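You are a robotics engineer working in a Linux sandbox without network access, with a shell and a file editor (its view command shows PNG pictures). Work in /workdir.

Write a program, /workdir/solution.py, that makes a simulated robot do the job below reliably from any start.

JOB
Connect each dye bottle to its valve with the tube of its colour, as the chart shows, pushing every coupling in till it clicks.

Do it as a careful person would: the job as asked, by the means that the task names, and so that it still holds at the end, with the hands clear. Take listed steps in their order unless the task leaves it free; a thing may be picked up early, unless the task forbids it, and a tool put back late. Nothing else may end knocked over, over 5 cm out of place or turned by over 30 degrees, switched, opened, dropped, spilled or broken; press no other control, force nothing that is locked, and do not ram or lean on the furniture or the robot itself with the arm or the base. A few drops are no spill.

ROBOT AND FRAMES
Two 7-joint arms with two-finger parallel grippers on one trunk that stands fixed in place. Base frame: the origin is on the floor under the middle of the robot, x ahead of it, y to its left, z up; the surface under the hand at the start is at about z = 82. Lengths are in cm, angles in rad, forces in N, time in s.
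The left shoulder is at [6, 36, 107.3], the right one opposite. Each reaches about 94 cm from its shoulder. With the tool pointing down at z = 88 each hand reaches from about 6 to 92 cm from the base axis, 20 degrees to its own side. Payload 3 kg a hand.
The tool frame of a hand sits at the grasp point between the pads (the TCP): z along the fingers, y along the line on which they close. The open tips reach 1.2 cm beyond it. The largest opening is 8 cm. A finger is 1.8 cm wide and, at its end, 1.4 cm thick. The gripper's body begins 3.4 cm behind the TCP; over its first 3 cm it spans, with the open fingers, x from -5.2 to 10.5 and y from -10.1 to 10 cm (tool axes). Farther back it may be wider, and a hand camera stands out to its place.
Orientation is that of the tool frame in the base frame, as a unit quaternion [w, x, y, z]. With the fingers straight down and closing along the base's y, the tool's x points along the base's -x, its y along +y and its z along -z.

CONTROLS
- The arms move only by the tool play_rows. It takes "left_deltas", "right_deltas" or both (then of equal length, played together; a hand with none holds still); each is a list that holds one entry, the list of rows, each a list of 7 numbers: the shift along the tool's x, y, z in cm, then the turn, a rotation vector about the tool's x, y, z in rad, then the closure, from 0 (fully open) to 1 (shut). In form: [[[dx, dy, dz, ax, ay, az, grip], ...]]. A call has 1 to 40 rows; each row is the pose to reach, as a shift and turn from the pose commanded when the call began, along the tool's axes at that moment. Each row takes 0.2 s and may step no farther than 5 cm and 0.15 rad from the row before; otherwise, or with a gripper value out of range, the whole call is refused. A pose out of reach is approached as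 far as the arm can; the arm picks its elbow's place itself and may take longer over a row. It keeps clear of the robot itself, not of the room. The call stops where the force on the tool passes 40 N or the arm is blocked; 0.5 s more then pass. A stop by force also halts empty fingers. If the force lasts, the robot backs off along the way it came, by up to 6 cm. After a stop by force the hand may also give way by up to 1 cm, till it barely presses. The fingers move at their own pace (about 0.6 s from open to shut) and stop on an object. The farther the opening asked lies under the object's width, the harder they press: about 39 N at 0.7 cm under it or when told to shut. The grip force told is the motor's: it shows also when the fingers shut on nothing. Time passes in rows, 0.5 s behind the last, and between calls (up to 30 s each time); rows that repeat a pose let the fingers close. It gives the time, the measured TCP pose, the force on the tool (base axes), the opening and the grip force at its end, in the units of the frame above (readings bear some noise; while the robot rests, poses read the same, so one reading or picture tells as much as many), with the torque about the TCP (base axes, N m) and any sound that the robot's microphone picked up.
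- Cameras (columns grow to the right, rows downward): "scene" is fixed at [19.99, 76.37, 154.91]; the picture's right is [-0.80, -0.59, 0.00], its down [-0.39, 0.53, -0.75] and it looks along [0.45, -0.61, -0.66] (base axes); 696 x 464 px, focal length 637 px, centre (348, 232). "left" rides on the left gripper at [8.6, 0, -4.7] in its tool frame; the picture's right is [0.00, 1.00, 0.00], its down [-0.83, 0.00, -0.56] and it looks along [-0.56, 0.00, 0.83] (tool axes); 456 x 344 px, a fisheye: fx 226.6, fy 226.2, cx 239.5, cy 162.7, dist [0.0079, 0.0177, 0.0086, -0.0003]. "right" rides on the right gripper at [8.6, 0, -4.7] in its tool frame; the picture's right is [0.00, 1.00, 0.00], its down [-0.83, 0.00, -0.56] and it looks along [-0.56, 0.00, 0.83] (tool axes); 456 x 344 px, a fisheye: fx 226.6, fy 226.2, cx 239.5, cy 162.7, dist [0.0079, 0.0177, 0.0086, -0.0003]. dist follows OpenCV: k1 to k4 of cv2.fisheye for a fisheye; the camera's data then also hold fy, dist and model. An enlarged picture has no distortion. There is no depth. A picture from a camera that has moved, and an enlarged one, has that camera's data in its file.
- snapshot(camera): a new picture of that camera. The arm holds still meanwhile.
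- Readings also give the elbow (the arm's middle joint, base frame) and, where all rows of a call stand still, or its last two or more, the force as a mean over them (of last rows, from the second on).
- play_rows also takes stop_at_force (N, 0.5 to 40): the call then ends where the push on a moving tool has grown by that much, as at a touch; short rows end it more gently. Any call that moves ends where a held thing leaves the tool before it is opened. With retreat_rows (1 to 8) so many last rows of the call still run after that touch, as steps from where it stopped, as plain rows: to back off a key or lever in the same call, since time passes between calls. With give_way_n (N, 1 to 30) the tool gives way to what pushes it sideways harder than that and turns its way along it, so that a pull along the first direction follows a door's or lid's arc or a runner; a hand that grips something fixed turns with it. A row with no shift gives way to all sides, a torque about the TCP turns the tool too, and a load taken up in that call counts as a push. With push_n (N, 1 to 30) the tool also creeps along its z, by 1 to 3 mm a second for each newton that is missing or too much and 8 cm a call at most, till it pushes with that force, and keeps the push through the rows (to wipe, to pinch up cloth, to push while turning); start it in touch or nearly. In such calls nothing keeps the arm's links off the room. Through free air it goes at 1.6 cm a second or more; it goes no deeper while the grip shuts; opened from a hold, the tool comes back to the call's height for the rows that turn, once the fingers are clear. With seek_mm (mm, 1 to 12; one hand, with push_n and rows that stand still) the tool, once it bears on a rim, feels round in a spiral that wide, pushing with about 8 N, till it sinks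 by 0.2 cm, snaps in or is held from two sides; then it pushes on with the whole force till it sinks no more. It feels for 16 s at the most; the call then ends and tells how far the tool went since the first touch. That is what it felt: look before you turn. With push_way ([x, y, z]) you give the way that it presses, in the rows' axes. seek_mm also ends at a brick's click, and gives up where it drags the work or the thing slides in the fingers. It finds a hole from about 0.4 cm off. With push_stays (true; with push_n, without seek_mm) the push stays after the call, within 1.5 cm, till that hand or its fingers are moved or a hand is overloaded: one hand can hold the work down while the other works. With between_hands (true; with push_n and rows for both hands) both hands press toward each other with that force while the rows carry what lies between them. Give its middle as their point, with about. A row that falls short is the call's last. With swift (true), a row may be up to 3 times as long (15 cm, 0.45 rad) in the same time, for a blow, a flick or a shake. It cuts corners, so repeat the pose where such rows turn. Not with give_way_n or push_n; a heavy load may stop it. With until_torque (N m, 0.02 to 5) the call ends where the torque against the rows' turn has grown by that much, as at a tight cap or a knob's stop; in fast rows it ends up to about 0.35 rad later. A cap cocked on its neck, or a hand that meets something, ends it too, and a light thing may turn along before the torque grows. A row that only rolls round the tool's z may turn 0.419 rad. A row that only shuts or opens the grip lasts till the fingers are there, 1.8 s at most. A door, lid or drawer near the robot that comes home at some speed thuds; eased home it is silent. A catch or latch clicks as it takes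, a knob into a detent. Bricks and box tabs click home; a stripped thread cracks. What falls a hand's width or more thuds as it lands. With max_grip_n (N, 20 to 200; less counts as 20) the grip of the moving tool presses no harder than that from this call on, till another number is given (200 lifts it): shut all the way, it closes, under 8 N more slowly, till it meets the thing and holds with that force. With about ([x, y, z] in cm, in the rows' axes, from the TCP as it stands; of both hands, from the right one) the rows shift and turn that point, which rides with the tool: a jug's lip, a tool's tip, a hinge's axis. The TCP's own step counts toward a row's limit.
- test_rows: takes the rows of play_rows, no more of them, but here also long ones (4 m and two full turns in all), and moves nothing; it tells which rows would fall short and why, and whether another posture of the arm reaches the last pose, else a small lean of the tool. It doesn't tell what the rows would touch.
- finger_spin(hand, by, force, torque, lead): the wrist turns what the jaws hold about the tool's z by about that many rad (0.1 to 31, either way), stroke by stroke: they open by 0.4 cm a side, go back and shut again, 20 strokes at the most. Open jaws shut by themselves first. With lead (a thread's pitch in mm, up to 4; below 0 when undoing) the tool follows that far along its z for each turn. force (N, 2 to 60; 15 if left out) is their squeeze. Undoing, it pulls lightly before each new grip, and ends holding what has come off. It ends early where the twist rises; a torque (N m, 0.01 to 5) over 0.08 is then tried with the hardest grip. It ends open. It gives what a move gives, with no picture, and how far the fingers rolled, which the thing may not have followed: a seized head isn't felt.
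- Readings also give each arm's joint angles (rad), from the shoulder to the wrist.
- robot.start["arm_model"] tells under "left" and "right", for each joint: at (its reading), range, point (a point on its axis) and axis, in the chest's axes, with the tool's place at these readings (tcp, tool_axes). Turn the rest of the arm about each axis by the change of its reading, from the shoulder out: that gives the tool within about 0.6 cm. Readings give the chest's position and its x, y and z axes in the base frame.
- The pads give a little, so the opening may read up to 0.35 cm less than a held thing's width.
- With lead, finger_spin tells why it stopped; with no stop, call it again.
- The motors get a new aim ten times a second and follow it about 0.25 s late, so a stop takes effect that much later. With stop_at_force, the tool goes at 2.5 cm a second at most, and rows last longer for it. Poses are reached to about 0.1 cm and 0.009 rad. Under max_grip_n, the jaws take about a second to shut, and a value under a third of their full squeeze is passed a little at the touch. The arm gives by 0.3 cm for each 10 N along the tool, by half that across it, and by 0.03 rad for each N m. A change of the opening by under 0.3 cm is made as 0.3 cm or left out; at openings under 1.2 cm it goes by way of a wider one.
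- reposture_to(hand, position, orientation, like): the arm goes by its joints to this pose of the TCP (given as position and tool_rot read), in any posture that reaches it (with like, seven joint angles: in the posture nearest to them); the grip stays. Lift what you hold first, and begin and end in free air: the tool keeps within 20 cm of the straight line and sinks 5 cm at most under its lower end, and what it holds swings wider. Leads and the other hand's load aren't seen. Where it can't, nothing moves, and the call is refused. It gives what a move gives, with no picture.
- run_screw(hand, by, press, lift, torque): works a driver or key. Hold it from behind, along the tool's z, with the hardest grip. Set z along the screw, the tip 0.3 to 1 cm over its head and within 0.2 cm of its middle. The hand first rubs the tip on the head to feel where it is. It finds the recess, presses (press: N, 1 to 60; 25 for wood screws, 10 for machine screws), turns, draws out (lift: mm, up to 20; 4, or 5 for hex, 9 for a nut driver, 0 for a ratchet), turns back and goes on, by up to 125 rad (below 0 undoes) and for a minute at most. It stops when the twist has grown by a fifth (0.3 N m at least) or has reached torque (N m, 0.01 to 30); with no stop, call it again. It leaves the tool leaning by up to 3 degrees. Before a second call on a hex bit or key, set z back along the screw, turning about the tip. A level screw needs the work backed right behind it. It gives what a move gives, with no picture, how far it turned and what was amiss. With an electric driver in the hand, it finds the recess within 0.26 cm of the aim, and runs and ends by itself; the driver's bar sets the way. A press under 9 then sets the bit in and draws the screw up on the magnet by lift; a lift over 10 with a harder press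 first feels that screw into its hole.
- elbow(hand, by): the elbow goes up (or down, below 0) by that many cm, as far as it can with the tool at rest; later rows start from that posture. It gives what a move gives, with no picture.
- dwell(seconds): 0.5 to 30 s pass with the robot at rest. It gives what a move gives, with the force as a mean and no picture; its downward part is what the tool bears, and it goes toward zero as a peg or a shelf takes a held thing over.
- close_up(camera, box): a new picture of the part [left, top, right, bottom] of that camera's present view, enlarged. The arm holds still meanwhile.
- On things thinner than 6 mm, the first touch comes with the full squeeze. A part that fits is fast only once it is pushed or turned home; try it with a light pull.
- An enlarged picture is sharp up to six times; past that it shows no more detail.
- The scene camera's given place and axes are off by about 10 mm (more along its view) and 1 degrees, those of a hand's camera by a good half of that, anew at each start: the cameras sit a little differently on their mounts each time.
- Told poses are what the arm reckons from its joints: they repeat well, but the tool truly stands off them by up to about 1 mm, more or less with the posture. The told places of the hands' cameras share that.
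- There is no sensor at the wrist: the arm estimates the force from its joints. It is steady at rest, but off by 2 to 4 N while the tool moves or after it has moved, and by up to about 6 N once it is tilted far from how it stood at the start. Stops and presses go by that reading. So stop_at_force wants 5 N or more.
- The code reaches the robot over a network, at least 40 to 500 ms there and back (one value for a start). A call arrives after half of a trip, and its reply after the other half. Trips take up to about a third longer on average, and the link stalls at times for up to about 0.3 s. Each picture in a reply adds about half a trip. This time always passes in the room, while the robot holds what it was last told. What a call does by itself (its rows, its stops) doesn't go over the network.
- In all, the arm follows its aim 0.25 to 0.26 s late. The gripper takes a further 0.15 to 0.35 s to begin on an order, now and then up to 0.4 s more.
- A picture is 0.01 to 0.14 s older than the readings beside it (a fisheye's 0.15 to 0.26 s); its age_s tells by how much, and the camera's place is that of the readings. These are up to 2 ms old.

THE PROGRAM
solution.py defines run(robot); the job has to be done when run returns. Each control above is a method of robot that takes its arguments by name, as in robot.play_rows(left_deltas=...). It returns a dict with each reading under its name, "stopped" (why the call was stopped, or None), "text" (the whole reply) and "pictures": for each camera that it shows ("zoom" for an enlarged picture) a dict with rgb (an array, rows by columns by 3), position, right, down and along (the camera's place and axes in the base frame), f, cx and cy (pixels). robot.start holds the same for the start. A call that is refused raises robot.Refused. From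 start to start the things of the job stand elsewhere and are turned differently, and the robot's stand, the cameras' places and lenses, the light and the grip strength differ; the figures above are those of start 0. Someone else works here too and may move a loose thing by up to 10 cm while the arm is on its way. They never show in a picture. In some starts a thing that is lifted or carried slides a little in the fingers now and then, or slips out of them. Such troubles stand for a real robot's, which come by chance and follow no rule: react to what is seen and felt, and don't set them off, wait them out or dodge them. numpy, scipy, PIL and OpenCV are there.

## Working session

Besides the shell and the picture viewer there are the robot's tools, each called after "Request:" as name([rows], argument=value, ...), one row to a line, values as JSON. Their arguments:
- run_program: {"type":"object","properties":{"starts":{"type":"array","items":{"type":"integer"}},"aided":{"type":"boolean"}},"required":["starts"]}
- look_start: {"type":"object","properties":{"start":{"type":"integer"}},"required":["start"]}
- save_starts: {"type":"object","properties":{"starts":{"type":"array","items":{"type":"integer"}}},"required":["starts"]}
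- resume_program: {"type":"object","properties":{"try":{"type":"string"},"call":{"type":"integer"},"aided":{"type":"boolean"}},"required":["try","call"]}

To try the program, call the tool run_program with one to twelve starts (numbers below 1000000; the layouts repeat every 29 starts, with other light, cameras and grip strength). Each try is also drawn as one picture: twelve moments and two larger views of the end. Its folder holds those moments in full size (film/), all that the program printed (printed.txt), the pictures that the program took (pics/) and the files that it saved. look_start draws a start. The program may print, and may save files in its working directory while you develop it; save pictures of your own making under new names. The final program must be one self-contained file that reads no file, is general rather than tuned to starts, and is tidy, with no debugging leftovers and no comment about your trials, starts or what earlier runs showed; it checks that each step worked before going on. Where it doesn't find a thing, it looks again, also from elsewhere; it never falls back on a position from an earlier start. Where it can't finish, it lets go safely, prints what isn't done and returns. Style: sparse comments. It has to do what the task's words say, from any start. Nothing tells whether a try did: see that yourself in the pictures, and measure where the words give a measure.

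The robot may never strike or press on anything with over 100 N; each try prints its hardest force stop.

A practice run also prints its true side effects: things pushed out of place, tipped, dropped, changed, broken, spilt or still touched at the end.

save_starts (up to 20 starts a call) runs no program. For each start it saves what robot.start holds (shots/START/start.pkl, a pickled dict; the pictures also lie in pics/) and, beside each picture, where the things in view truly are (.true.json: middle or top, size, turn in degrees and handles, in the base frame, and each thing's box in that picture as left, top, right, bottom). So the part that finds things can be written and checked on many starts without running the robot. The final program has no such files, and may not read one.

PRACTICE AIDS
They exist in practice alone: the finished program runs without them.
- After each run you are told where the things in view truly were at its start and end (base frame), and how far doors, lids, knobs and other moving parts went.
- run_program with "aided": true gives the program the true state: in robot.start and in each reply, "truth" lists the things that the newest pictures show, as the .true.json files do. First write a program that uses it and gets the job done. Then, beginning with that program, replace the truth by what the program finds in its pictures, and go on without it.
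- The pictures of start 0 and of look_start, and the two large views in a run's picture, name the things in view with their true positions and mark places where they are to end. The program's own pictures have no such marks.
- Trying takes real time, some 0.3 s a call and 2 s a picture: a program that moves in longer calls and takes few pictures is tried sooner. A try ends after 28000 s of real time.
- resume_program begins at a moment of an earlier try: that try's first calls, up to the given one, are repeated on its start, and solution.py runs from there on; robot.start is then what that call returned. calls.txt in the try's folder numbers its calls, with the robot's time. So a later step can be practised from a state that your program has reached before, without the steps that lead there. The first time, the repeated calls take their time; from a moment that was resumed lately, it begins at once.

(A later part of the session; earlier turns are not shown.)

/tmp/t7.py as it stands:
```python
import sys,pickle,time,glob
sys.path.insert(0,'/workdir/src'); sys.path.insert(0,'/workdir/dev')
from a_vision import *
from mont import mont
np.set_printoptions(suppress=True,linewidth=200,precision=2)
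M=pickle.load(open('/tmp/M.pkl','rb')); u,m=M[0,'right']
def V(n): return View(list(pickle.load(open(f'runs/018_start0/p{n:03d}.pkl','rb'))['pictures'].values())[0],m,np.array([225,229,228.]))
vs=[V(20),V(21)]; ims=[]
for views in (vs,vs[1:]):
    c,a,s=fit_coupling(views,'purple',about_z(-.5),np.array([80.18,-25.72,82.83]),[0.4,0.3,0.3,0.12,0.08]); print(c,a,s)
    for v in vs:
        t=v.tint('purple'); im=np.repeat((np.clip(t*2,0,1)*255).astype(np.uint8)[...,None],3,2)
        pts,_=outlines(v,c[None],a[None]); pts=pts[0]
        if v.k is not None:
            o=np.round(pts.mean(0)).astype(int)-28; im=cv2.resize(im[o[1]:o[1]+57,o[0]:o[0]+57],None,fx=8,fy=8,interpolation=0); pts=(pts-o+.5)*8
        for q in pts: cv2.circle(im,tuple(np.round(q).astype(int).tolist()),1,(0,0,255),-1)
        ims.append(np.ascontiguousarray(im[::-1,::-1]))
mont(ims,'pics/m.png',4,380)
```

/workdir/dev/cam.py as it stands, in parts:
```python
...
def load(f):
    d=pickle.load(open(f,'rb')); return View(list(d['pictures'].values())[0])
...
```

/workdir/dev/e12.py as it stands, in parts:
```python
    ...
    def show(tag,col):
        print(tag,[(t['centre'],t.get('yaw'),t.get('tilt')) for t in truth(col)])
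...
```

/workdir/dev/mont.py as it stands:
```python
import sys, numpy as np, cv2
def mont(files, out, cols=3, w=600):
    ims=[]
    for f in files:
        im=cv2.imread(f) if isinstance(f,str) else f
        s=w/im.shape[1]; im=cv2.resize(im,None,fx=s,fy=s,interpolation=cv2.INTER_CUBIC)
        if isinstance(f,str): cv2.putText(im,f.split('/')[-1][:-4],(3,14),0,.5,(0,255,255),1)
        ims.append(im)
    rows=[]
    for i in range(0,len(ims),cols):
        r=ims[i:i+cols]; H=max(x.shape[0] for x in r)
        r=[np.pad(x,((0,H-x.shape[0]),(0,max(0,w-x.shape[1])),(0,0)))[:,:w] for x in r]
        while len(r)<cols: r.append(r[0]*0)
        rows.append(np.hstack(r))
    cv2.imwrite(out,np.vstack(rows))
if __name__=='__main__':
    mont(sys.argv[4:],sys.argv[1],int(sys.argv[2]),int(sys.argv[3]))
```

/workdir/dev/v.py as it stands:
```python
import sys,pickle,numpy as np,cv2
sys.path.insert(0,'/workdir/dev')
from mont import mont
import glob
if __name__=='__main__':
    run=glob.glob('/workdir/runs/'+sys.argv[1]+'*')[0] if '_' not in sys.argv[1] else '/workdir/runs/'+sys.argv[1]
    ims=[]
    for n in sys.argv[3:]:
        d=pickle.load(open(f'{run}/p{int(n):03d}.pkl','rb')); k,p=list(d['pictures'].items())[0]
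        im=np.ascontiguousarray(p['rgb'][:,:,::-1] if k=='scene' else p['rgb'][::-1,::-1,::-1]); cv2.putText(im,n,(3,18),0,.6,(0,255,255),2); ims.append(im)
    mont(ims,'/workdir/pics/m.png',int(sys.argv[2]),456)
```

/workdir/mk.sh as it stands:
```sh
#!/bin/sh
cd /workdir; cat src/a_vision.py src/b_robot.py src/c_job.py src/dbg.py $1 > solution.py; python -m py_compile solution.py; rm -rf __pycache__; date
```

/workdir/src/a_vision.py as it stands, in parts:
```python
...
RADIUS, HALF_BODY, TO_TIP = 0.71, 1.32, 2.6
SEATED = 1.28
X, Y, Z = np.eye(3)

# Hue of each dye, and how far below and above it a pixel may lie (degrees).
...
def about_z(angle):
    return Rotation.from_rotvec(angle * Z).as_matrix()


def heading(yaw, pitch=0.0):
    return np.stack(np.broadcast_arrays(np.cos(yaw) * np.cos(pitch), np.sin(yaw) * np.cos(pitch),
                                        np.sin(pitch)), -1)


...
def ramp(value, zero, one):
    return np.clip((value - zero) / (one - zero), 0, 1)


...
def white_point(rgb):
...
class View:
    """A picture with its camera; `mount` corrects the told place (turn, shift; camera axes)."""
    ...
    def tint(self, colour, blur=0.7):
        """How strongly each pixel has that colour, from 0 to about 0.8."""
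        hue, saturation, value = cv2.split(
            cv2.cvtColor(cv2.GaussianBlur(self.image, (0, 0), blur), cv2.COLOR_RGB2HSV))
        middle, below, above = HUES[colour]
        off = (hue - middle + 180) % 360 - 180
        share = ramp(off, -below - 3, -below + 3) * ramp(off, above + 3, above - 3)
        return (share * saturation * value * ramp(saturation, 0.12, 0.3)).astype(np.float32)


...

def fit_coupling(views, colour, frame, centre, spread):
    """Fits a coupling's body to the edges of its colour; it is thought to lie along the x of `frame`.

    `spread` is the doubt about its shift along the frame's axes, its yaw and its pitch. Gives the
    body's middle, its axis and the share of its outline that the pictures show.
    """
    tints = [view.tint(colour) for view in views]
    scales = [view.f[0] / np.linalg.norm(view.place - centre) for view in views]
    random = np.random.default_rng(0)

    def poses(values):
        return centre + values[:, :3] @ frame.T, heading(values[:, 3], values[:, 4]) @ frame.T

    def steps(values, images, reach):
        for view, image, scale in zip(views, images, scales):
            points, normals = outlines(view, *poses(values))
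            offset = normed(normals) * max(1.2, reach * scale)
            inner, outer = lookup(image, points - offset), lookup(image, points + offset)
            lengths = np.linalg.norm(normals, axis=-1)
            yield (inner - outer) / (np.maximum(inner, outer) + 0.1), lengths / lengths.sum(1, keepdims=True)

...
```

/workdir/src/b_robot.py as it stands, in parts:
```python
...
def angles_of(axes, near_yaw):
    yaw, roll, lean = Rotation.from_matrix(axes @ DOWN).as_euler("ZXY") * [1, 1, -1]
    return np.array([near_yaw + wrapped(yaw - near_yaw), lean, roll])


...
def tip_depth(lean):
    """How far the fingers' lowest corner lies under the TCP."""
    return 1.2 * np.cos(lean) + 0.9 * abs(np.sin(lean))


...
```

```bash
cd /workdir && sed -n '1,200p' runs/019_start2/log.txt | cut -c1-330; echo ======; cut -c1-250 runs/019_start13/log.txt; ls runs/019_start13
```

```text
#29 p13 t42 scene ['yellow', 'green', 'red', 'purple', 'blue', 'orange', 'red', 'yellow', 'blue', 'green', 'orange', 'purple'] [65.76, -8.68, 84.63] [0.0, 0.0, 0.0, -0.2, 0.07, -0.2] [0.01, 0.0, -0.0, 0.26, -0.56, -1.36] 82.03 81.97
#31 p14 t44 seen yellow [66.71, 13.15, 83.15] [1.0, -0.07, -0.02] [1.21, 21.82, -1.48] 0.11 TRUE ([67.1, 13.2, 83.2], -4.0, 0)
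#31 p14 t44 seen yellow [66.49, 9.2, 83.14] [0.99, -0.1, -0.0] [0.94, 17.87, -1.49] 4.01 TRUE ([66.8, 9.2, 83.2], -4.0, 0)
#34 p15 t48 near yellow [66.71, 13.35, 83.29] [1.0, -0.06, 0.03] 0.98 TRUE ([67.1, 13.2, 83.2], -4.0, 0)
#34 p15 t48 plan 0.25 [66.35, 13.44, 84.02] [-0.27, 0.35, 0.0] 2.63 1.48
#37 p15 t53    reply l stopped in row 9 (left hand): the force on the tool changed by as much as was asked; the commanded pose now lies on the row's line, as far along as the tool got
#37 p15 t53 touch stopped in row 9 (left hand): the force on the tool changed by as much as was asked; the commanded pose now lies on the row's line, as far along as the tool got [-0.01, -0.02, -0.08]
#38 p15 t55 width 1.33
#39 p15 t57    reply l stopped in row 4 (left hand): the held thing left the tool; the commanded pose is now the measured one
#39 p15 t57 TROUBLE the left hand was stopped: stopped in row 4 (left hand): the held thing left the tool; the commanded pose is now the measured one
======
#29 p13 t40 scene ['yellow', 'green', 'red', 'purple', 'blue', 'orange', 'red', 'yellow', 'blue', 'green', 'orange', 'purple'] [49.11, 6.83, 84.71] [0.0, 0.01, -0.0, 0.27, 0.15, -0.71] [0.01, -0.01, -0.01, 0.44, -0.25, -0.91] 82.11 81.96
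#31 p14 t42 seen yellow [52.33, 32.44, 83.2] [1.0, -0.05, -0.0] [3.26, 25.6, -1.51] 0.05 TRUE ([52.5, 32.6, 83.2], -3.0, 0)
#31 p14 t42 seen yellow [52.17, 28.5, 83.17] [1.0, -0.07, -0.0] [3.09, 21.67, -1.54] 3.9 TRUE ([52.3, 28.6, 83.2], -3.0, 0)
#34 p15 t45 near yellow [52.09, 32.43, 83.49] [1.0, -0.04, 0.0] 1.0 TRUE ([52.5, 32.6, 83.2], -3.0, 0)
#34 p15 t45 plan 0.05 [51.73, 32.44, 84.22] [-0.04, 0.35, 0.0] 2.22 2.46
#37 p15 t51    reply l stopped in row 9 (left hand): the force on the tool changed by as much as was asked; the commanded pose now lies on the row's line, as far along as the tool got
#37 p15 t51 touch stopped in row 9 (left hand): the force on the tool changed by as much as was asked; the commanded pose now lies on the row's line, as far along as the tool got [-0.02, 0.07, -0.23]
#38 p15 t53 width 1.28
#44 p15 t68 hold [-0.08, -0.02, -0.04] [1.3, -4.8, 19.4]
#45 p16 t68 track [0.09, -0.02, 0.0] 0.05 [1, 2, 3, 4, 5, 6, 9, 10]
#47 p17 t70 gauge yellow [42.51, 17.18, 87.63] [0.98, -0.03, -0.22] 1.0 [0.33, -0.12, -0.99] TRUE ([43.1, 17.4, 87.8], 0.0, -6)
#49 p17 t73 aim [-0.47, 0.01, 0.01] yellow [45.58, 17.43, 85.62] TRUE ([46.6, 17.5, 85.1], 2.0, -18)
#50 p17 t91    reply l the left tool went since the first touch: [0.11, 0.14, 0.21]
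#50 p17 t91 push False [0.53, 0.12, 0.34] yellow [46.58, 17.52, 85.94] TRUE ([47.6, 17.6, 85.5], 2.0, -23)
#56 p17 t103    reply l heard: thud
#57 p18 t103 seen yellow [50.21, 27.51, 83.2] [0.94, 0.35, -0.0] [1.03, 20.69, -1.51] 0.97 TRUE ([50.4, 27.7, 83.2], 200.0, 1)
#57 p18 t103 seen yellow [51.7, 21.07, 83.14] [0.99, -0.13, 0.01] [2.51, 14.25, -1.57] None TRUE ([52.0, 21.1, 82.9], 174.0, -6)
#60 p19 t106 near yellow [50.03, 27.48, 83.49] [0.93, 0.36, 0.01] 0.98 TRUE ([50.4, 27.7, 83.2], 200.0, 1)
#60 p19 t106 plan 0.82 [49.68, 27.57, 84.22] [-0.26, 0.35, 0.0] 4.52 1.4
#63 p19 t112    reply l stopped in row 9 (left hand): the force on the tool changed by as much as was asked; the commanded pose now lies on the row's line, as far along as the tool got
#63 p19 t112 touch stopped in row 9 (left hand): the force on the tool changed by as much as was asked; the commanded pose now lies on the row's line, as far along as the tool got [-0.0, -0.0, -0.23]
#64 p19 t118 width 1.64
#64 p19 t118 TROUBLE the yellow coupling is not in the fingers
#66 p19 t122    reply l heard: thud
calls.txt
film
film.png
log.txt
p001.pkl
p002.pkl
p003.pkl
p004.pkl
p005.pkl
p006.pkl
p007.pkl
p008.pkl
p009.pkl
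p010.pkl
p011.pkl
p012.pkl
p013.pkl
p014.pkl
p015.pkl
p016.pkl
p017.pkl
p018.pkl
p019.pkl
p020.pkl
p021.pkl
pics
printed.txt
solution.py
```

```bash
cd /workdir && python dev/v.py 019_start13 3 14 15 16 17 18 19; cut -c1-220 runs/019_start0/log.txt | grep -v "reply . stopped"
```

```text
#29 p13 t39 scene ['yellow', 'green', 'red', 'purple', 'blue', 'orange', 'red', 'yellow', 'blue', 'green', 'orange', 'purple'] [59.22, 1.99, 84.56] [-0.0, -0.0, -0.0, -0.62, -0.01, -0.5] [0.0, -0.0, -0.0, -0.09, 0.31, -0
#31 p14 t41 seen yellow [63.38, 23.48, 83.07] [1.0, 0.03, -0.01] [4.27, 21.46, -1.49] 1.0 TRUE ([63.6, 23.5, 83.2], 0.0, 0)
#31 p14 t41 seen yellow [63.39, 19.49, 83.05] [1.0, -0.02, 0.01] [4.26, 17.48, -1.51] 5.32 TRUE ([63.6, 19.5, 83.2], 0.0, 0)
#34 p15 t45 near yellow [63.21, 23.48, 83.29] [1.0, 0.03, 0.03] 1.0 TRUE ([63.6, 23.5, 83.2], 0.0, 0)
#34 p15 t45 plan 0.96 [62.91, 23.69, 84.01] [-0.6, 0.35, 0.0] 3.72 1.27
#37 p15 t51 touch stopped in row 8 (left hand): the force on the tool changed by as much as was asked; the commanded pose now lies on the row's line, as far along as the tool got [0.02, 0.04, -0.07]
#38 p15 t52 width 1.32
#44 p15 t66 hold [0.07, -0.08, 0.07] [-1.0, 1.3, 18.7]
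#45 p16 t66 track [0.1, 0.01, 0.0] 0.24 [0, 1, 2, 3, 4, 5, 6, 8, 9, 10]
#47 p17 t68 gauge yellow [52.85, 12.44, 87.73] [1.0, 0.01, 0.06] 0.88 [0.54, -0.03, -0.74] TRUE ([53.2, 12.4, 87.7], 0.0, -4)
#49 p17 t71 aim [-0.46, 0.02, 0.03] yellow [55.73, 12.55, 85.36] TRUE ([56.5, 12.5, 84.5], 0.0, 0)
#50 p17 t76    reply l the left tool went since the first touch: [1.33, 0.04, 0.03] heard: snap stopped in row 3 (left hand): it sank and bears again, or is held from two sides; the commanded pose is now the measured one
#50 p17 t76 push True [1.43, 0.0, -0.04] yellow [57.65, 12.53, 85.4] TRUE ([58.4, 12.5, 84.6], 0.0, 0)
#58 p18 t89 seen yellow [56.34, 18.7, 83.07] [0.84, 0.54, -0.03] [-2.91, 16.71, -1.49] 1.35 TRUE ([56.5, 18.8, 83.2], 34.0, 2)
#58 p18 t89 seen yellow [49.64, 14.07, 82.9] [-0.99, -0.14, 0.01] [-9.64, 12.11, -1.66] 0.58 TRUE ([56.5, 18.8, 83.2], 34.0, 2)
#62 p19 t96 near yellow [49.55, 14.08, 83.07] [-0.99, -0.16, -0.03] 0.23 TRUE ([56.5, 18.8, 83.2], 34.0, 2)
#62 p19 t96 TROUBLE the yellow coupling is not as it seemed
```

View /workdir/pics/m.png

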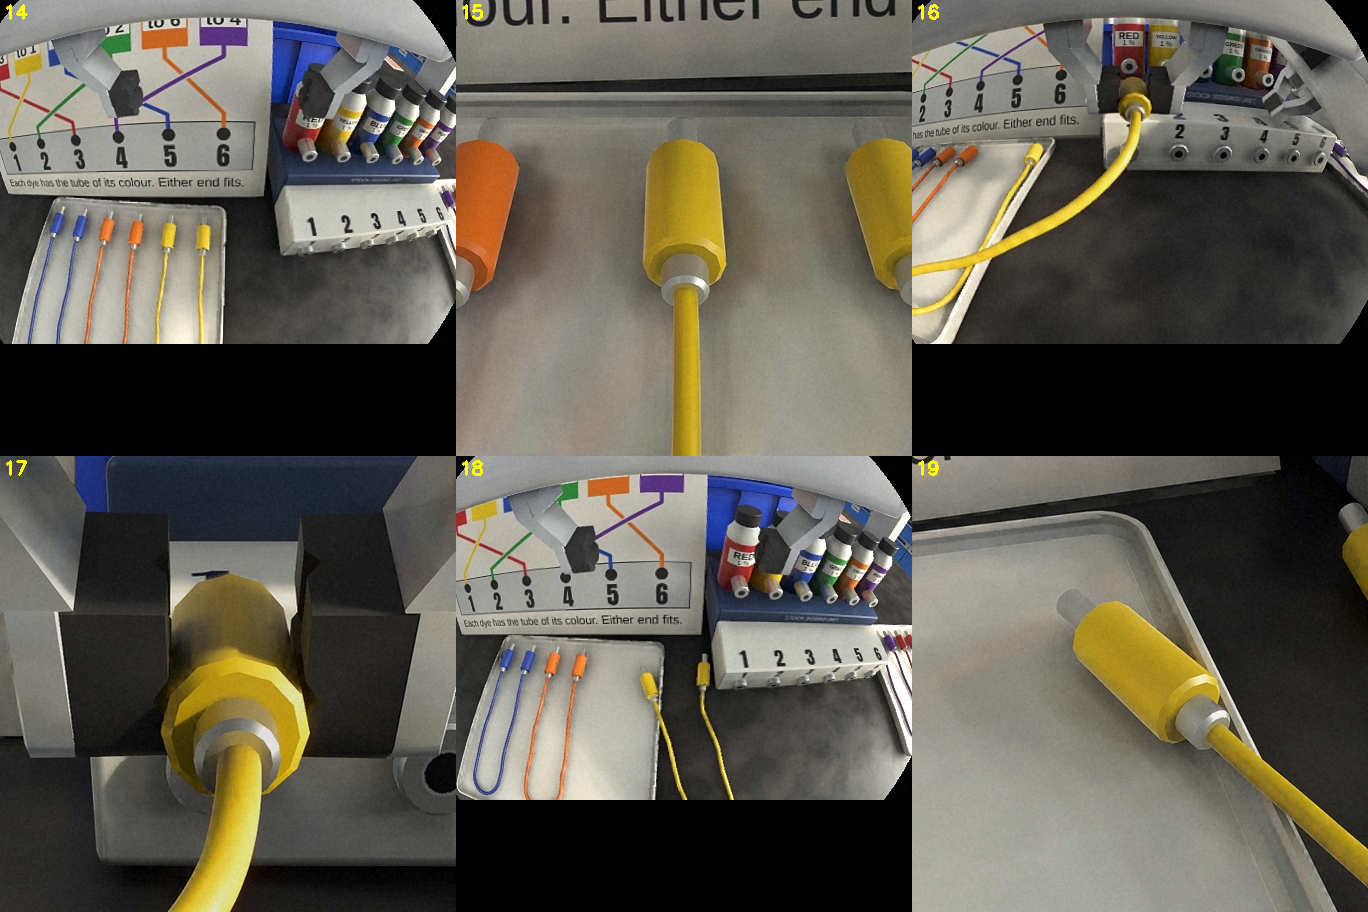

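```bash
cd /workdir && grep -h -c "gauge" runs/*/log.txt | tr '\n' ' '; echo; grep "gauge" runs/*/log.txt | cut -c1-200; python - <<'E'
import json,glob
for s in (0,1,2,5,9,13,18):
    t=json.load(open(glob.glob(f'shots/{s}/pics/*scene.true.json')[0]))
    t=t if isinstance(t,list) else t.get('things',t)
    print(s,[(x['name'],x.get('size')) for x in t if 'coupling' not in x['name'] and 'tube' not in x['name']])
E
cat /tmp/t8.py
```

```text
0 1 1 1 0 
runs/018_start0/log.txt:#64 p19 t95 gauge blue [52.58, -4.24, 87.78] [1.0, 0.01, -0.06] 0.87 [0.2, 0.09, -0.72] TRUE ([52.9, -4.3, 87.7], 0.0, 2)
runs/019_start0/log.txt:#47 p17 t68 gauge yellow [52.85, 12.44, 87.73] [1.0, 0.01, 0.06] 0.88 [0.54, -0.03, -0.74] TRUE ([53.2, 12.4, 87.7], 0.0, -4)
runs/019_start13/log.txt:#47 p17 t70 gauge yellow [42.51, 17.18, 87.63] [0.98, -0.03, -0.22] 1.0 [0.33, -0.12, -0.99] TRUE ([43.1, 17.4, 87.8], 0.0, -6)
0 []
1 []
2 []
5 []
9 []
13 []
18 []
exec(open('/tmp/t7.py').read().split("vs=[")[0])
ims=[]
for n,h in ((14,'left'),(16,'right'),(20,'right'),(22,'right')):
    u,m=M[0,h]; v=View(list(pickle.load(open(f'runs/018_start0/p{n:03d}.pkl','rb'))['pictures'].values())[0],m)
    cv=View(pickle.load(open(f'runs/018_start0/p013.pkl','rb'))['pictures']['left'],M[0,'left'][1]); cols,board=read_chart(cv,u.bench)
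    g=Ground(v,u,u.solids([])+[board],u.origin[0]-18)
    im=np.ascontiguousarray((np.clip(lookup(v.image,g.pixels),0,1.15)*220*(0.4+0.6*g.seen[...,None])).astype(np.uint8)[...,::-1])
    c=g.clutter(); im[(c>0)]=im[c>0]//2+np.array([100,0,100],np.uint8)
    for col in HUES:
        for p,a in g.couplings(col):
            cell=lambda q:tuple(np.round((q[1::-1]-g.points[0,0,1::-1])/g.STEP).astype(int).tolist())
            cv2.arrowedLine(im,cell(p),cell(p+4*a),(255,255,0),1)
    ims.append(np.ascontiguousarray(im[::-1,::-1]))
mont(ims,'pics/m.png',2,700)
```

```bash
cd /workdir && cat /tmp/t7.py; python - <<'E'
import json,glob
t=json.load(open(glob.glob(f'shots/0/pics/*scene.true.json')[0]))
print(json.dumps(t)[:1800])
E
for r in 012 013 014 015 016 017; do echo $r; grep -n "close_up" runs/${r}_start0/calls.txt | cut -c1-100 | head; ls runs/${r}_start0 | tr '\n' ' ' | cut -c1-400; echo; done
```

```text
import sys,pickle,time,glob
sys.path.insert(0,'/workdir/src'); sys.path.insert(0,'/workdir/dev')
from a_vision import *
from mont import mont
np.set_printoptions(suppress=True,linewidth=200,precision=2)
M=pickle.load(open('/tmp/M.pkl','rb')); u,m=M[0,'right']
def V(n): return View(list(pickle.load(open(f'runs/018_start0/p{n:03d}.pkl','rb'))['pictures'].values())[0],m,np.array([225,229,228.]))
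vs=[V(20),V(21)]; ims=[]
for views in (vs,vs[1:]):
    c,a,s=fit_coupling(views,'purple',about_z(-.5),np.array([80.18,-25.72,82.83]),[0.4,0.3,0.3,0.12,0.08]); print(c,a,s)
    for v in vs:
        t=v.tint('purple'); im=np.repeat((np.clip(t*2,0,1)*255).astype(np.uint8)[...,None],3,2)
        pts,_=outlines(v,c[None],a[None]); pts=pts[0]
        if v.k is not None:
            o=np.round(pts.mean(0)).astype(int)-28; im=cv2.resize(im[o[1]:o[1]+57,o[0]:o[0]+57],None,fx=8,fy=8,interpolation=0); pts=(pts-o+.5)*8
        for q in pts: cv2.circle(im,tuple(np.round(q).astype(int).tolist()),1,(0,0,255),-1)
        ims.append(np.ascontiguousarray(im[::-1,::-1]))
mont(ims,'pics/m.png',4,380)
{"time_s": 0.0, "things": [{"name": "red tube", "centre": [65.5, -28.7, 82.8], "corners": [[71.5, -34.8, 83.2], [73.6, -31.4, 83.2], [60.4, -24.0, 82.7], [59.0, -26.8, 82.7]], "top_z": 83.2, "box": [443, 123, 496, 167]}, {"name": "red coupling", "centre": [75.4, -32.5, 83.2], "size": [1.4, 1.4, 4.7], "yaw": -122.0, "tilt": 90, "foot_top_z": [82.5, 83.9], "box": [433, 119, 445, 129]}, {"name": "red coupling", "centre": [73.4, -35.9, 83.2], "size": [1.4, 1.4, 4.7], "yaw": -122.0, "tilt": 90, "foot_top_z": [82.5, 83.9], "box": [448, 113, 461, 125]}, {"name": "yellow tube", "centre": [53.1, 21.4, 82.8], "corners": [[46.5, 19.6, 82.7], [61.4, 19.5, 83.2], [61.4, 23.5, 83.2], [46.3, 22.9, 82.7]], "top_z": 83.2, "box": [336, 287, 434, 350]}, {"name": "yellow coupling", "centre": [63.6, 23.5, 83.2], "size": [1.4, 1.4, 4.7], "yaw": -90.0, "tilt": 90, "foot_top_z": [82.5, 83.9], "box": [312, 289, 338, 306]}, {"name": "yellow coupling", "centre": [63.6, 19.5, 83.2], "size": [1.4, 1.4, 4.7], "yaw": -90.0, "tilt": 90, "foot_top_z": [82.5, 83.9], "box": [327, 274, 353, 290]}, {"name": "blue tube", "centre":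 [53.1, 37.5, 82.8], "corners": [[45.6, 36.2, 82.7], [61.4, 35.5, 83.2], [61.4, 39.5, 83.2], [45.8, 38.8, 82.7]], "top_z": 83.2, "box": [266, 352, 375, 431]}, {"name": "blue coupling", "centre": [63.6, 39.5, 83.2], "size": [1.4, 1.4, 4.7], "yaw": -90.0, "tilt": 90, "foot_top_z": [82.5, 83.9], "box": [241, 354, 268, 374]}, {"name": "blue coupling", "centre": [63.6, 35.5, 83.2], "size": [1.4, 1.4, 4.7], "yaw": -90.0, "tilt": 90, "foot_top_z": [82.5, 83.9], "box": [260, 337, 287, 356]}, {"name": "green tube", "centre": [61.3, -35.5, 82.8], "corners": [[67.3, -41.6, 83.2], [69.4, -38.2, 83.2], [56.2, -30.6, 82.7], [54.5, -33.8, 82.7]], "top_z": 83.2, "box": [475, 116, 531, 160]}, {"nam
012
22:22 39.5 s close_up
calls.txt film film.png pics printed.txt solution.py t0.pkl 

013
5:5 8.0 s close_up
12:12 15.6 s close_up
calls.txt film film.png g0z.pkl g1.pkl g1z.pkl pics printed.txt solution.py 

014
5:5 8.0 s close_up
12:12 15.6 s close_up
31:31 39.4 s close_up
calls.txt film film.png g2.pkl g2z.pkl pics printed.txt solution.py 

015
5:5 8.0 s close_up
12:12 15.6 s close_up
95:95 125.8 s close_up
calls.txt film film.png g2z.pkl pics printed.txt solution.py 

016
a0.pkl a1.pkl a2.pkl a3.pkl a4.pkl calls.txt film film.png pics printed.txt s0.pkl s1.pkl s2.pkl s3.pkl s4.pkl solution.py 

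017
film film.png log.txt pics printed.txt solution.py 
grep: runs/017_start0/calls.txt: No such file or directory
```

```bash
cd /workdir && python - <<'E'
import json,glob,sys,pickle
sys.path.insert(0,'/workdir/src'); sys.path.insert(0,'/workdir/dev')
from a_vision import *
from mont import mont
t=json.load(open(glob.glob(f'shots/0/pics/*scene.true.json')[0]))['things']
print(sorted({x['name'] for x in t}))
ims=[]
G=[('018_start0',19,'blue'),('019_start0',17,'yellow'),('019_start13',17,'yellow')]
for r,n,c in G:
    d=pickle.load(open(f'runs/{r}/p{n:03d}.pkl','rb')); p=d['pictures']['zoom']
    v=View(p,None,np.array([225,229,228.]))
    im=np.ascontiguousarray(p['rgb'][::-1,::-1,::-1]); ims.append(im)
    t=v.tint(c); ims.append(np.repeat((np.clip(t*1.5,0,1)*255).astype(np.uint8)[::-1,::-1,None],3,2).copy())
    hsv=cv2.cvtColor(cv2.GaussianBlur(v.image,(0,0),1.5),cv2.COLOR_RGB2HSV)
    ims.append(np.repeat((np.clip(hsv[...,1],0,1)*255).astype(np.uint8)[::-1,::-1,None],3,2).copy())
    m=t/(t+0.06); ims.append(np.repeat((np.clip(m,0,1)*255).astype(np.uint8)[::-1,::-1,None],3,2).copy())
mont(ims,'pics/m.png',4,340)
E
```

```text
['blue coupling', 'blue tube', 'green coupling', 'green tube', 'orange coupling', 'orange tube', 'purple tube', 'red coupling', 'red tube', 'yellow coupling', 'yellow tube']
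```

View /workdir/pics/m.png

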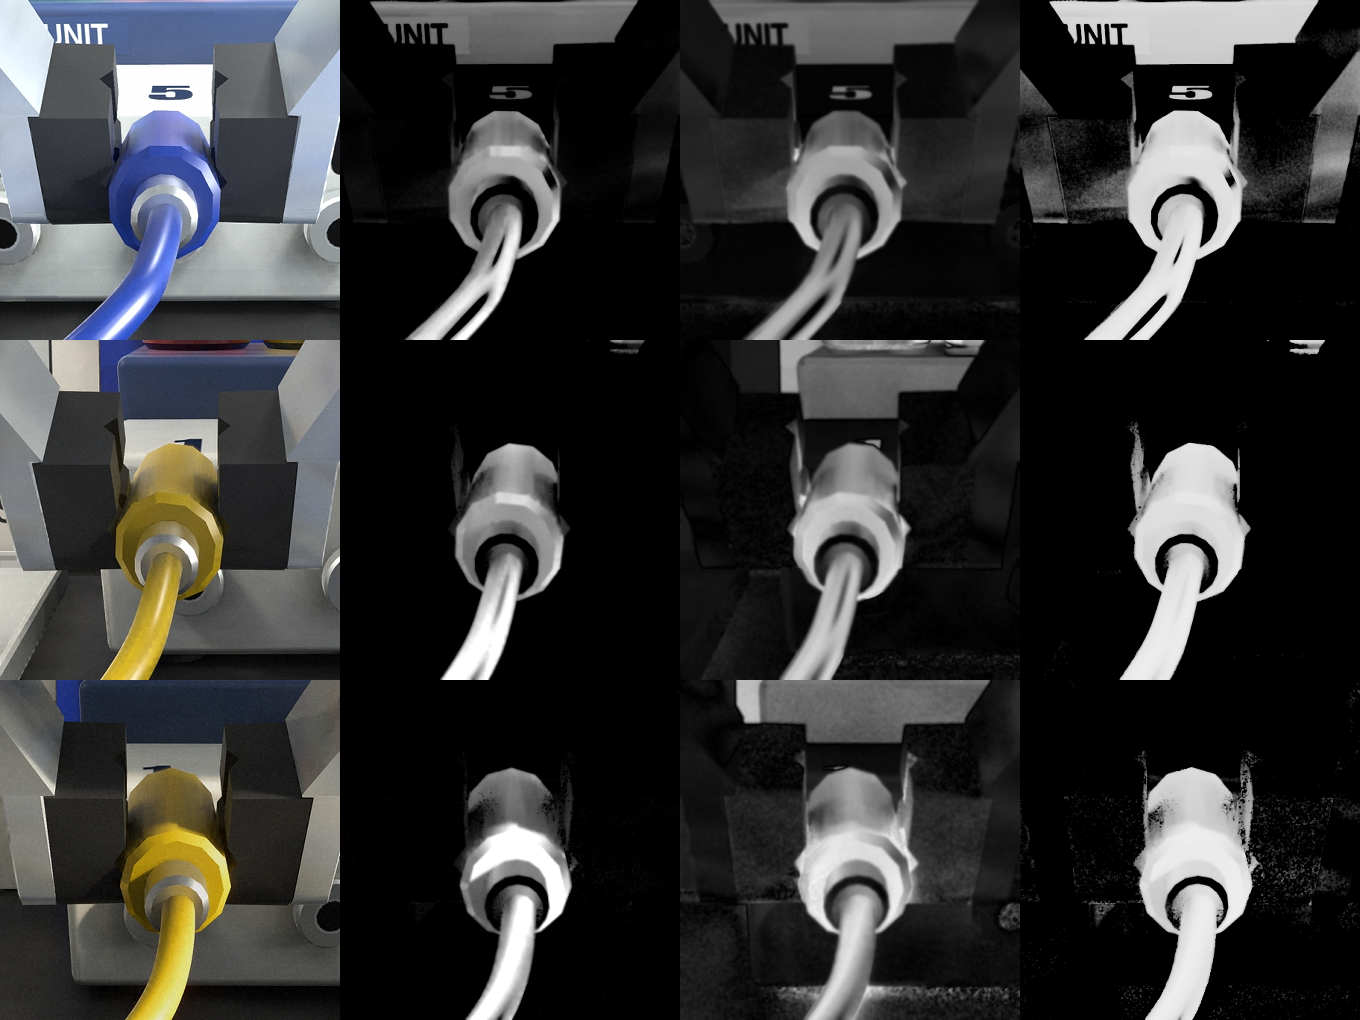

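```bash
cd /workdir && python - <<'E'
s=open('src/a_vision.py').read()
s=s.replace("""    tints = [view.tint(colour) for view in views]
    scales""","""    tints = [np.tanh(view.tint(colour) / SHADE) for view in views]
    scales""")
s=s.replace("yield (inner - outer) / (np.maximum(inner, outer) + 0.1), lengths","yield (inner - outer) / (np.maximum(inner, outer) + SOFT), lengths")
s=s.replace("SEATED = 1.28\n","SEATED = 1.28\nSHADE, SOFT = 0.2, 0.5\n")
open('src/a_vision.py','w').write(s)
E
cat > /tmp/t9.py <<'E'
import sys,pickle,time,glob,re,ast
sys.path.insert(0,'/workdir/src'); sys.path.insert(0,'/workdir/dev')
src=open('/workdir/src/a_vision.py').read()+open('/workdir/src/b_robot.py').read(); exec(src)
from mont import mont
np.set_printoptions(suppress=True,linewidth=200,precision=2)
M=pickle.load(open('/tmp/M.pkl','rb'))
def load(r,n,h):
    d=pickle.load(open(f'runs/{r}/p{n:03d}.pkl','rb')); st=int(r.split('start')[1])
    w=np.median([white_point(pickle.load(open(f'runs/{r}/p{k:03d}.pkl','rb'))['pictures'][h]['rgb']) for k in (range(1,7) if h=='right' else range(7,13))],axis=0)
    v=View(list(d['pictures'].values())[0],M[st,h][1],w); q=d[h+'_tool_rot']
    return d,v,np.array(d[h+'_position']),Rotation.from_quat([*q[1:],q[0]]).as_matrix()
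def tr(d,c,p):
    t=min([t for t in d['truth'] if t['name']==c+' coupling'],key=lambda t:np.linalg.norm(t['centre']-p)); return np.array(t['centre']),t['yaw']+90,90-t['tilt']
if __name__=='__main__':
  for SHADE,SOFT in ((5,.02),(0.3,.4),(0.2,.5),(0.2,2),(0.12,.5),(0.12,2)):
    print(SHADE,SOFT)
    for r,n,c,h in [('018_start0',19,'blue','right'),('019_start0',17,'yellow','left'),('019_start13',17,'yellow','left')]:
        d,v,p,ax=load(r,n,h); yaw,lean,_=angles_of(ax,0); rise=tip_depth(lean)-RADIUS+.1
        m=p+(0.1+rise*np.tan(lean))*heading(yaw)-rise*Z
        m,a,s=fit_coupling([v],c,about_z(yaw),m,[0.5,0.06,0.25,0.04,0.12]); t=tr(d,c,m)
        print('  gauge',m+.33*a-t[0],np.degrees([a[1],np.arcsin(a[2])]),t[1:],round(s,2))
    for r,n,c,h,m0,y in [('018_start0',14,'blue','left',[63.3,35.5,83.2],0),('019_start0',14,'yellow','left',[63.38,23.48,83.07],0),('019_start13',14,'yellow','left',[52.33,32.44,83.2],0),('019_start13',18,'yellow','left',[50.21,27.51,83.2],.35),('019_start2',14,'yellow','left',[66.71,13.15,83.15],0)]:
        d,v,p,ax=load(r,n,h); d2,v2,_,_=load(r,n+1,h)
        for vs in ([v],[v,v2]):
            m,a,s=fit_coupling(vs,c,about_z(y),np.array(m0),[0.4,0.3,0.3 if len(vs)>1 else .15,0.12,0.08]); t=tr(d,c,m)
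            print('  hover' if len(vs)>1 else '  far  ',m+.33*a-t[0],np.degrees([np.arctan2(a[1],a[0]),np.arcsin(a[2])]),t[1:],round(s,2),end='')
        print()
E
python /tmp/t9.py
```

```text
5 0.02
  gauge [ 0.13  0.1  -0.  ] [ 0.6  -2.44] (0.0, 2) 0.93
  gauge [0.02 0.06 0.2 ] [0.48 3.8 ] (0.0, -4) 0.89
  gauge [-0.19 -0.2  -0.33] [ -1.84 -11.69] (0.0, -6) 0.93
  far   [ 0.13 -0.01  0.04] [ 0.18 -0.53] (0.0, 0) 1.0  hover [ 0.02 -0.    0.22] [0.16 0.07] (0.0, 0) 0.96
  far   [ 0.2  -0.03  0.04] [1.32 0.95] (0.0, 0) 1.0  hover [ 0.02 -0.04  0.22] [1.26 1.94] (0.0, 0) 1.0
  far   [ 0.08 -0.19  0.12] [-2.21 -0.83] (-3.0, 0) 1.0  hover [-0.07 -0.15  0.24] [-2.77 -0.09] (-3.0, 0) 1.0
  far   [ 0.04 -0.07  0.13] [20.3   0.26] (200.0, 1) 1.0  hover [-0.03 -0.07  0.22] [20.73  0.34] (200.0, 1) 0.98
  far   [-0.05 -0.02  0.1 ] [-2.88 -1.32] (-4.0, 0) 1.0  hover [-0.02  0.14  0.11] [-3.41  2.51] (-4.0, 0) 0.98
0.3 0.4
  gauge [0.06 0.1  0.01] [ 0.56 -2.88] (0.0, 2) 0.9
  gauge [-0.04  0.06  0.21] [0.56 3.49] (0.0, -4) 0.89
  gauge [-0.04 -0.14  0.09] [0.64 6.49] (0.0, -6) 0.95
  far   [ 0.13 -0.01  0.06] [ 0.17 -0.31] (0.0, 0) 1.0  hover [ 0.01 -0.    0.23] [0.16 0.03] (0.0, 0) 0.96
  far   [ 0.17 -0.    0.11] [2.69 1.14] (0.0, 0) 1.0  hover [-0.03 -0.01  0.27] [1.3  1.76] (0.0, 0) 0.98
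  far   [ 0.05 -0.23  0.22] [-2.4  -0.45] (-3.0, 0) 1.0  hover [-0.05 -0.15  0.22] [-2.7   0.92] (-3.0, 0) 1.0
  far   [ 0.04 -0.07  0.22] [19.37  0.5 ] (200.0, 1) 0.99  hover [-0.08 -0.05  0.27] [20.48 -0.07] (200.0, 1) 0.79
  far   [-0.03 -0.11  0.11] [-1.02 -1.23] (-4.0, 0) 0.75  hover [-0.09  0.15  0.18] [-3.29  1.55] (-4.0, 0) 0.63
0.2 0.5
  gauge [-0.04  0.1   0.04] [ 0.65 -3.3 ] (0.0, 2) 0.92
  gauge [-0.07  0.06  0.22] [0.57 3.33] (0.0, -4) 0.88
  gauge [-0.11 -0.14  0.11] [0.37 6.02] (0.0, -6) 0.94
  far   [ 0.11 -0.01  0.12] [0.16 0.04] (0.0, 0) 1.0  hover [ 0.   -0.01  0.23] [0.07 0.07] (0.0, 0) 0.96
  far   [ 0.3   0.07 -0.  ] [-4.3   1.09] (0.0, 0) 0.64  hover [-0.11  0.04  0.35] [0.5  0.51] (0.0, 0) 0.51
  far   [ 0.1  -0.28  0.15] [1.68 0.87] (-3.0, 0) 0.67  hover [-0.14 -0.15  0.3 ] [-2.78  0.65] (-3.0, 0) 0.55
  far   [0.14 0.   0.1 ] [16.35  0.5 ] (200.0, 1) 0.67  hover [-0.14 -0.03  0.32] [20.07 -0.07] (200.0, 1) 0.66
  far   [ 0.02 -0.18  0.02] [-2.51 -1.43] (-4.0, 0) 0.58  hover [-0.11  0.16  0.2 ] [-3.74  0.92] (-4.0, 0) 0.61
0.2 2
  gauge [0.05 0.1  0.02] [ 0.56 -2.94] (0.0, 2) 0.8
  gauge [-0.04  0.06  0.22] [0.58 3.32] (0.0, -4) 0.78
  gauge [-0.08 -0.14  0.1 ] [0.39 6.07] (0.0, -6) 0.74
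  far   [ 0.14 -0.01  0.04] [0.16 0.01] (0.0, 0) 1.0  hover [ 0.02 -0.    0.22] [ 0.16 -0.02] (0.0, 0) 0.96
  far   [ 0.3   0.06 -0.04] [-3.2  0.4] (0.0, 0) 0.59  hover [-0.09  0.02  0.33] [0.32 0.25] (0.0, 0) 0.5
  far   [ 0.13 -0.26  0.07] [ 1.43 -0.09] (-3.0, 0) 0.59  hover [-0.12 -0.15  0.27] [-2.49 -0.53] (-3.0, 0) 0.42
  far   [0.14 0.01 0.06] [16.92  0.25] (200.0, 1) 0.58  hover [-0.12 -0.04  0.3 ] [19.86 -0.77] (200.0, 1) 0.5
  far   [ 0.03 -0.16 -0.01] [-2.25 -0.48] (-4.0, 0) 0.56  hover [-0.1   0.15  0.18] [-3.34  1.01] (-4.0, 0) 0.53
0.12 0.5
  gauge [-0.09  0.1   0.06] [ 0.47 -3.68] (0.0, 2) 0.92
  gauge [-0.23  0.05  0.26] [0.6  2.37] (0.0, -4) 0.89
  gauge [-0.09 -0.14  0.11] [0.51 6.24] (0.0, -6) 0.92
  far   [ 0.08 -0.01  0.19] [0.16 0.9 ] (0.0, 0) 1.0  hover [-0.01 -0.01  0.25] [0.07 0.36] (0.0, 0) 0.96
  far   [ 0.34 -0.17 -0.03] [5.18 0.11] (0.0, 0) 0.63  hover [-0.18  0.08  0.42] [ 0.14 -0.12] (0.0, 0) 0.5
  far   [ 0.16 -0.33  0.05] [-0.43 -0.49] (-3.0, 0) 0.59  hover [-0.34 -0.13  0.48] [-2.3  -2.36] (-3.0, 0) 0.49
  far   [0.15 0.06 0.09] [15.43 -0.79] (200.0, 1) 0.62  hover [-0.18 -0.02  0.36] [19.51 -0.55] (200.0, 1) 0.53
  far   [ 0.1  -0.21 -0.02] [-2.61 -0.7 ] (-4.0, 0) 0.57  hover [-0.1   0.17  0.21] [-4.54  0.42] (-4.0, 0) 0.57
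0.12 2
  gauge [-0.05  0.1   0.05] [ 0.45 -3.56] (0.0, 2) 0.87
  gauge [-0.08  0.05  0.23] [0.55 3.25] (0.0, -4) 0.72
  gauge [-0.09 -0.14  0.1 ] [0.56 6.19] (0.0, -6) 0.79
  far   [ 0.12 -0.01  0.08] [0.17 0.09] (0.0, 0) 1.0  hover [ 0.01 -0.    0.22] [0.15 0.3 ] (0.0, 0) 0.96
  far   [ 0.32 -0.15 -0.07] [2.46 0.59] (0.0, 0) 0.57  hover [ 0.23 -0.16  0.06] [2.39 1.92] (0.0, 0) 0.6
  far   [ 0.17 -0.32  0.02] [-0.65 -0.3 ] (-3.0, 0) 0.57  hover [-0.23 -0.14  0.38] [-2.62 -0.7 ] (-3.0, 0) 0.45
  far   [0.17 0.06 0.06] [16.05  0.64] (200.0, 1) 0.58  hover [-0.17 -0.02  0.34] [19.14 -1.27] (200.0, 1) 0.47
  far   [ 0.07 -0.2  -0.03] [-3.1  -0.97] (-4.0, 0) 0.56  hover [-0.14  0.17  0.23] [-3.95  0.83] (-4.0, 0) 0.5
```

```bash
cd /workdir && sed -i 's/ramp(saturation, 0.12, 0.3))/ramp(saturation, S0, S0 + 0.18))/; s/^SHADE, SOFT = .*/SHADE, SOFT, S0 = 0.3, 0.4, 0.12/' src/a_vision.py && sed -i 's/for SHADE,SOFT in .*/for SHADE,SOFT,S0 in ((0.3,.4,.2),(0.3,.4,.27),(0.2,.5,.27),(0.2,.5,.35)):/; s/print(SHADE,SOFT)/print(SHADE,SOFT,S0)/' /tmp/t9.py && python /tmp/t9.py; python - <<'E'
exec(open('/tmp/t9.py').read().split("if __name__")[0])
for r,n in (('019_start0',15),('019_start13',15),('019_start2',15)):
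    d,v,_,_=load(r,n,'left'); hsv=cv2.cvtColor(cv2.GaussianBlur(v.image,(0,0),1.5),cv2.COLOR_RGB2HSV); h,w=hsv.shape[:2]
    print(v.white, hsv[h//2,w//2-110:w//2+110:12,1], hsv[h//2,w//2-110:w//2+110:12,0].round())
E
```

```text
0.3 0.4 0.2
  gauge [0.08 0.1  0.01] [ 0.67 -2.89] (0.0, 2) 0.89
  gauge [-0.04  0.05  0.21] [0.49 3.29] (0.0, -4) 0.91
  gauge [-0.05 -0.14  0.09] [0.52 6.14] (0.0, -6) 0.92
  far   [ 0.15 -0.01  0.  ] [ 0.17 -1.13] (0.0, 0) 1.0  hover [0.06 0.   0.18] [0.14 0.17] (0.0, 0) 0.96
  far   [ 0.14 -0.03  0.15] [ 1.38 -0.12] (0.0, 0) 1.0  hover [ 0.03 -0.04  0.22] [1.28 1.68] (0.0, 0) 0.98
  far   [ 0.03 -0.21  0.22] [-2.71 -0.8 ] (-3.0, 0) 1.0  hover [-0.   -0.16  0.18] [-2.45  0.79] (-3.0, 0) 0.98
  far   [ 0.03 -0.1   0.19] [19.91  2.11] (200.0, 1) 1.0  hover [-0.02 -0.07  0.21] [20.76  0.34] (200.0, 1) 0.95
  far   [-0.1  -0.07  0.24] [-3.7  -3.09] (-4.0, 0) 1.0  hover [-0.06  0.14  0.14] [-3.17  1.85] (-4.0, 0) 0.64
0.3 0.4 0.27
  gauge [0.1  0.07 0.  ] [-0.45 -3.22] (0.0, 2) 0.89
  gauge [0.   0.05 0.2 ] [0.42 3.35] (0.0, -4) 0.87
  gauge [-0.11 -0.14  0.1 ] [0.3  5.57] (0.0, -6) 0.87
  far   [ 0.17 -0.03 -0.06] [ 0.74 -1.53] (0.0, 0) 1.0  hover [0.13 0.01 0.1 ] [0.07 0.78] (0.0, 0) 0.96
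  far   [ 0.17 -0.02  0.01] [ 1.38 -0.27] (0.0, 0) 1.0  hover [ 0.03 -0.04  0.21] [1.22 1.45] (0.0, 0) 0.98
  far   [ 0.07 -0.19  0.12] [-2.75 -0.79] (-3.0, 0) 1.0  hover [-0.02 -0.16  0.18] [-2.54 -0.22] (-3.0, 0) 0.98
  far   [ 0.03 -0.13  0.17] [19.24  1.28] (200.0, 1) 1.0  hover [ 0.02 -0.09  0.17] [20.54 -0.01] (200.0, 1) 0.93
  far   [-0.08 -0.06  0.18] [-4.22 -1.53] (-4.0, 0) 1.0  hover [-0.03  0.13  0.11] [-3.25  1.99] (-4.0, 0) 0.66
0.2 0.5 0.27
  gauge [0.07 0.07 0.01] [-0.49 -3.37] (0.0, 2) 0.87
  gauge [-0.02  0.05  0.21] [0.32 3.35] (0.0, -4) 0.87
  gauge [-0.14 -0.13  0.11] [0.55 5.28] (0.0, -6) 0.85
  far   [ 0.16 -0.02 -0.04] [ 0.53 -1.07] (0.0, 0) 1.0  hover [0.12 0.01 0.12] [0.16 0.57] (0.0, 0) 0.96
  far   [ 0.15 -0.03  0.08] [1.34 0.32] (0.0, 0) 1.0  hover [ 0.02 -0.04  0.21] [1.26 1.74] (0.0, 0) 0.98
  far   [ 0.06 -0.2   0.16] [-2.76 -0.62] (-3.0, 0) 1.0  hover [ 0.   -0.17  0.16] [-2.49  0.31] (-3.0, 0) 0.98
  far   [ 0.02 -0.13  0.18] [18.9   0.87] (200.0, 1) 0.97  hover [ 0.01 -0.08  0.19] [20.74  0.15] (200.0, 1) 0.85
  far   [-0.1  -0.06  0.22] [-4.3  -1.42] (-4.0, 0) 1.0  hover [-0.05  0.14  0.13] [-3.3   1.42] (-4.0, 0) 0.65
0.2 0.5 0.35
  gauge [-0.14  0.04 -0.17] [ -1.34 -12.69] (0.0, 2) 0.92
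  gauge [0.04 0.05 0.19] [0.23 3.22] (0.0, -4) 0.82
  gauge [-0.27 -0.14  0.14] [0.22 4.03] (0.0, -6) 0.82
  far   [ 0.17 -0.03 -0.1 ] [ 0.83 -2.69] (0.0, 0) 1.0  hover [0.16 0.01 0.08] [0.27 0.09] (0.0, 0) 0.96
  far   [ 0.18 -0.02 -0.05] [ 1.09 -0.31] (0.0, 0) 1.0  hover [ 0.04 -0.05  0.19] [0.52 0.55] (0.0, 0) 0.98
  far   [ 0.07 -0.17  0.06] [-2.3  -0.48] (-3.0, 0) 1.0  hover [ 0.03 -0.17  0.14] [-2.48  0.03] (-3.0, 0) 0.98
  far   [ 0.05 -0.14  0.08] [19.88 -0.02] (200.0, 1) 1.0  hover [ 0.06 -0.1   0.14] [20.64 -0.12] (200.0, 1) 0.96
  far   [-0.05 -0.04  0.07] [-4.08 -1.19] (-4.0, 0) 1.0  hover [0.01 0.12 0.07] [-3.34  2.32] (-4.0, 0) 0.69
[212. 209. 201.] [0.03 0.04 0.06 0.62 0.59 0.75 0.78 0.8  0.8  0.81 0.79 0.63 0.08 0.08 0.07 0.07 0.06 0.05 0.03] [53. 50. 43. 47. 47. 49. 48. 48. 48. 48. 48. 46. 42. 41. 40. 37. 36. 28. 34.]
[198.5 195.5 183.5] [0.07 0.07 0.11 0.16 0.26 0.23 0.63 0.81 0.83 0.83 0.8  0.79 0.71 0.09 0.1  0.09 0.1  0.1  0.09] [43. 48. 47. 45. 42. 41. 48. 49. 49. 49. 48. 46. 42. 43. 33. 30. 23. 20. 18.]
[213.5 197.  181. ] [0.04 0.05 0.07 0.09 0.15 0.19 0.49 0.81 0.77 0.8  0.79 0.79 0.75 0.12 0.06 0.07 0.1  0.11 0.1 ] [47. 56. 47. 44. 43. 44. 46. 48. 48. 49. 49. 48. 45. 47. 47. 31. 27. 23. 20.]
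```

```bash
cd /workdir && python - <<'E'
s=open('src/a_vision.py').read()
s=s.replace("SHADE, SOFT, S0 = 0.3, 0.4, 0.12\n","").replace("ramp(saturation, S0, S0 + 0.18)","ramp(saturation, 0.12, 0.3)")
s=s.replace("[np.tanh(view.tint(colour) / SHADE) for view in views]","[full * np.tanh(view.tint(colour) / full) for view in views]").replace("+ SOFT), lengths","+ 0.1), lengths")
s=s.replace("def fit_coupling(views, colour, frame, centre, spread):","def fit_coupling(views, colour, frame, centre, spread, full=1.0):")
s=s.replace("""its yaw and its pitch. Gives the
    body's middle, its axis and the share of its outline that the pictures show.""","""its yaw and its pitch. Tints
    over `full` count alike. Gives the body's middle, its axis and the share of its outline shown.""")
open('src/a_vision.py','w').write(s)
E
python dev/v.py 019_start0 3 16 18 19 20 21
```

```text
(no output)
```

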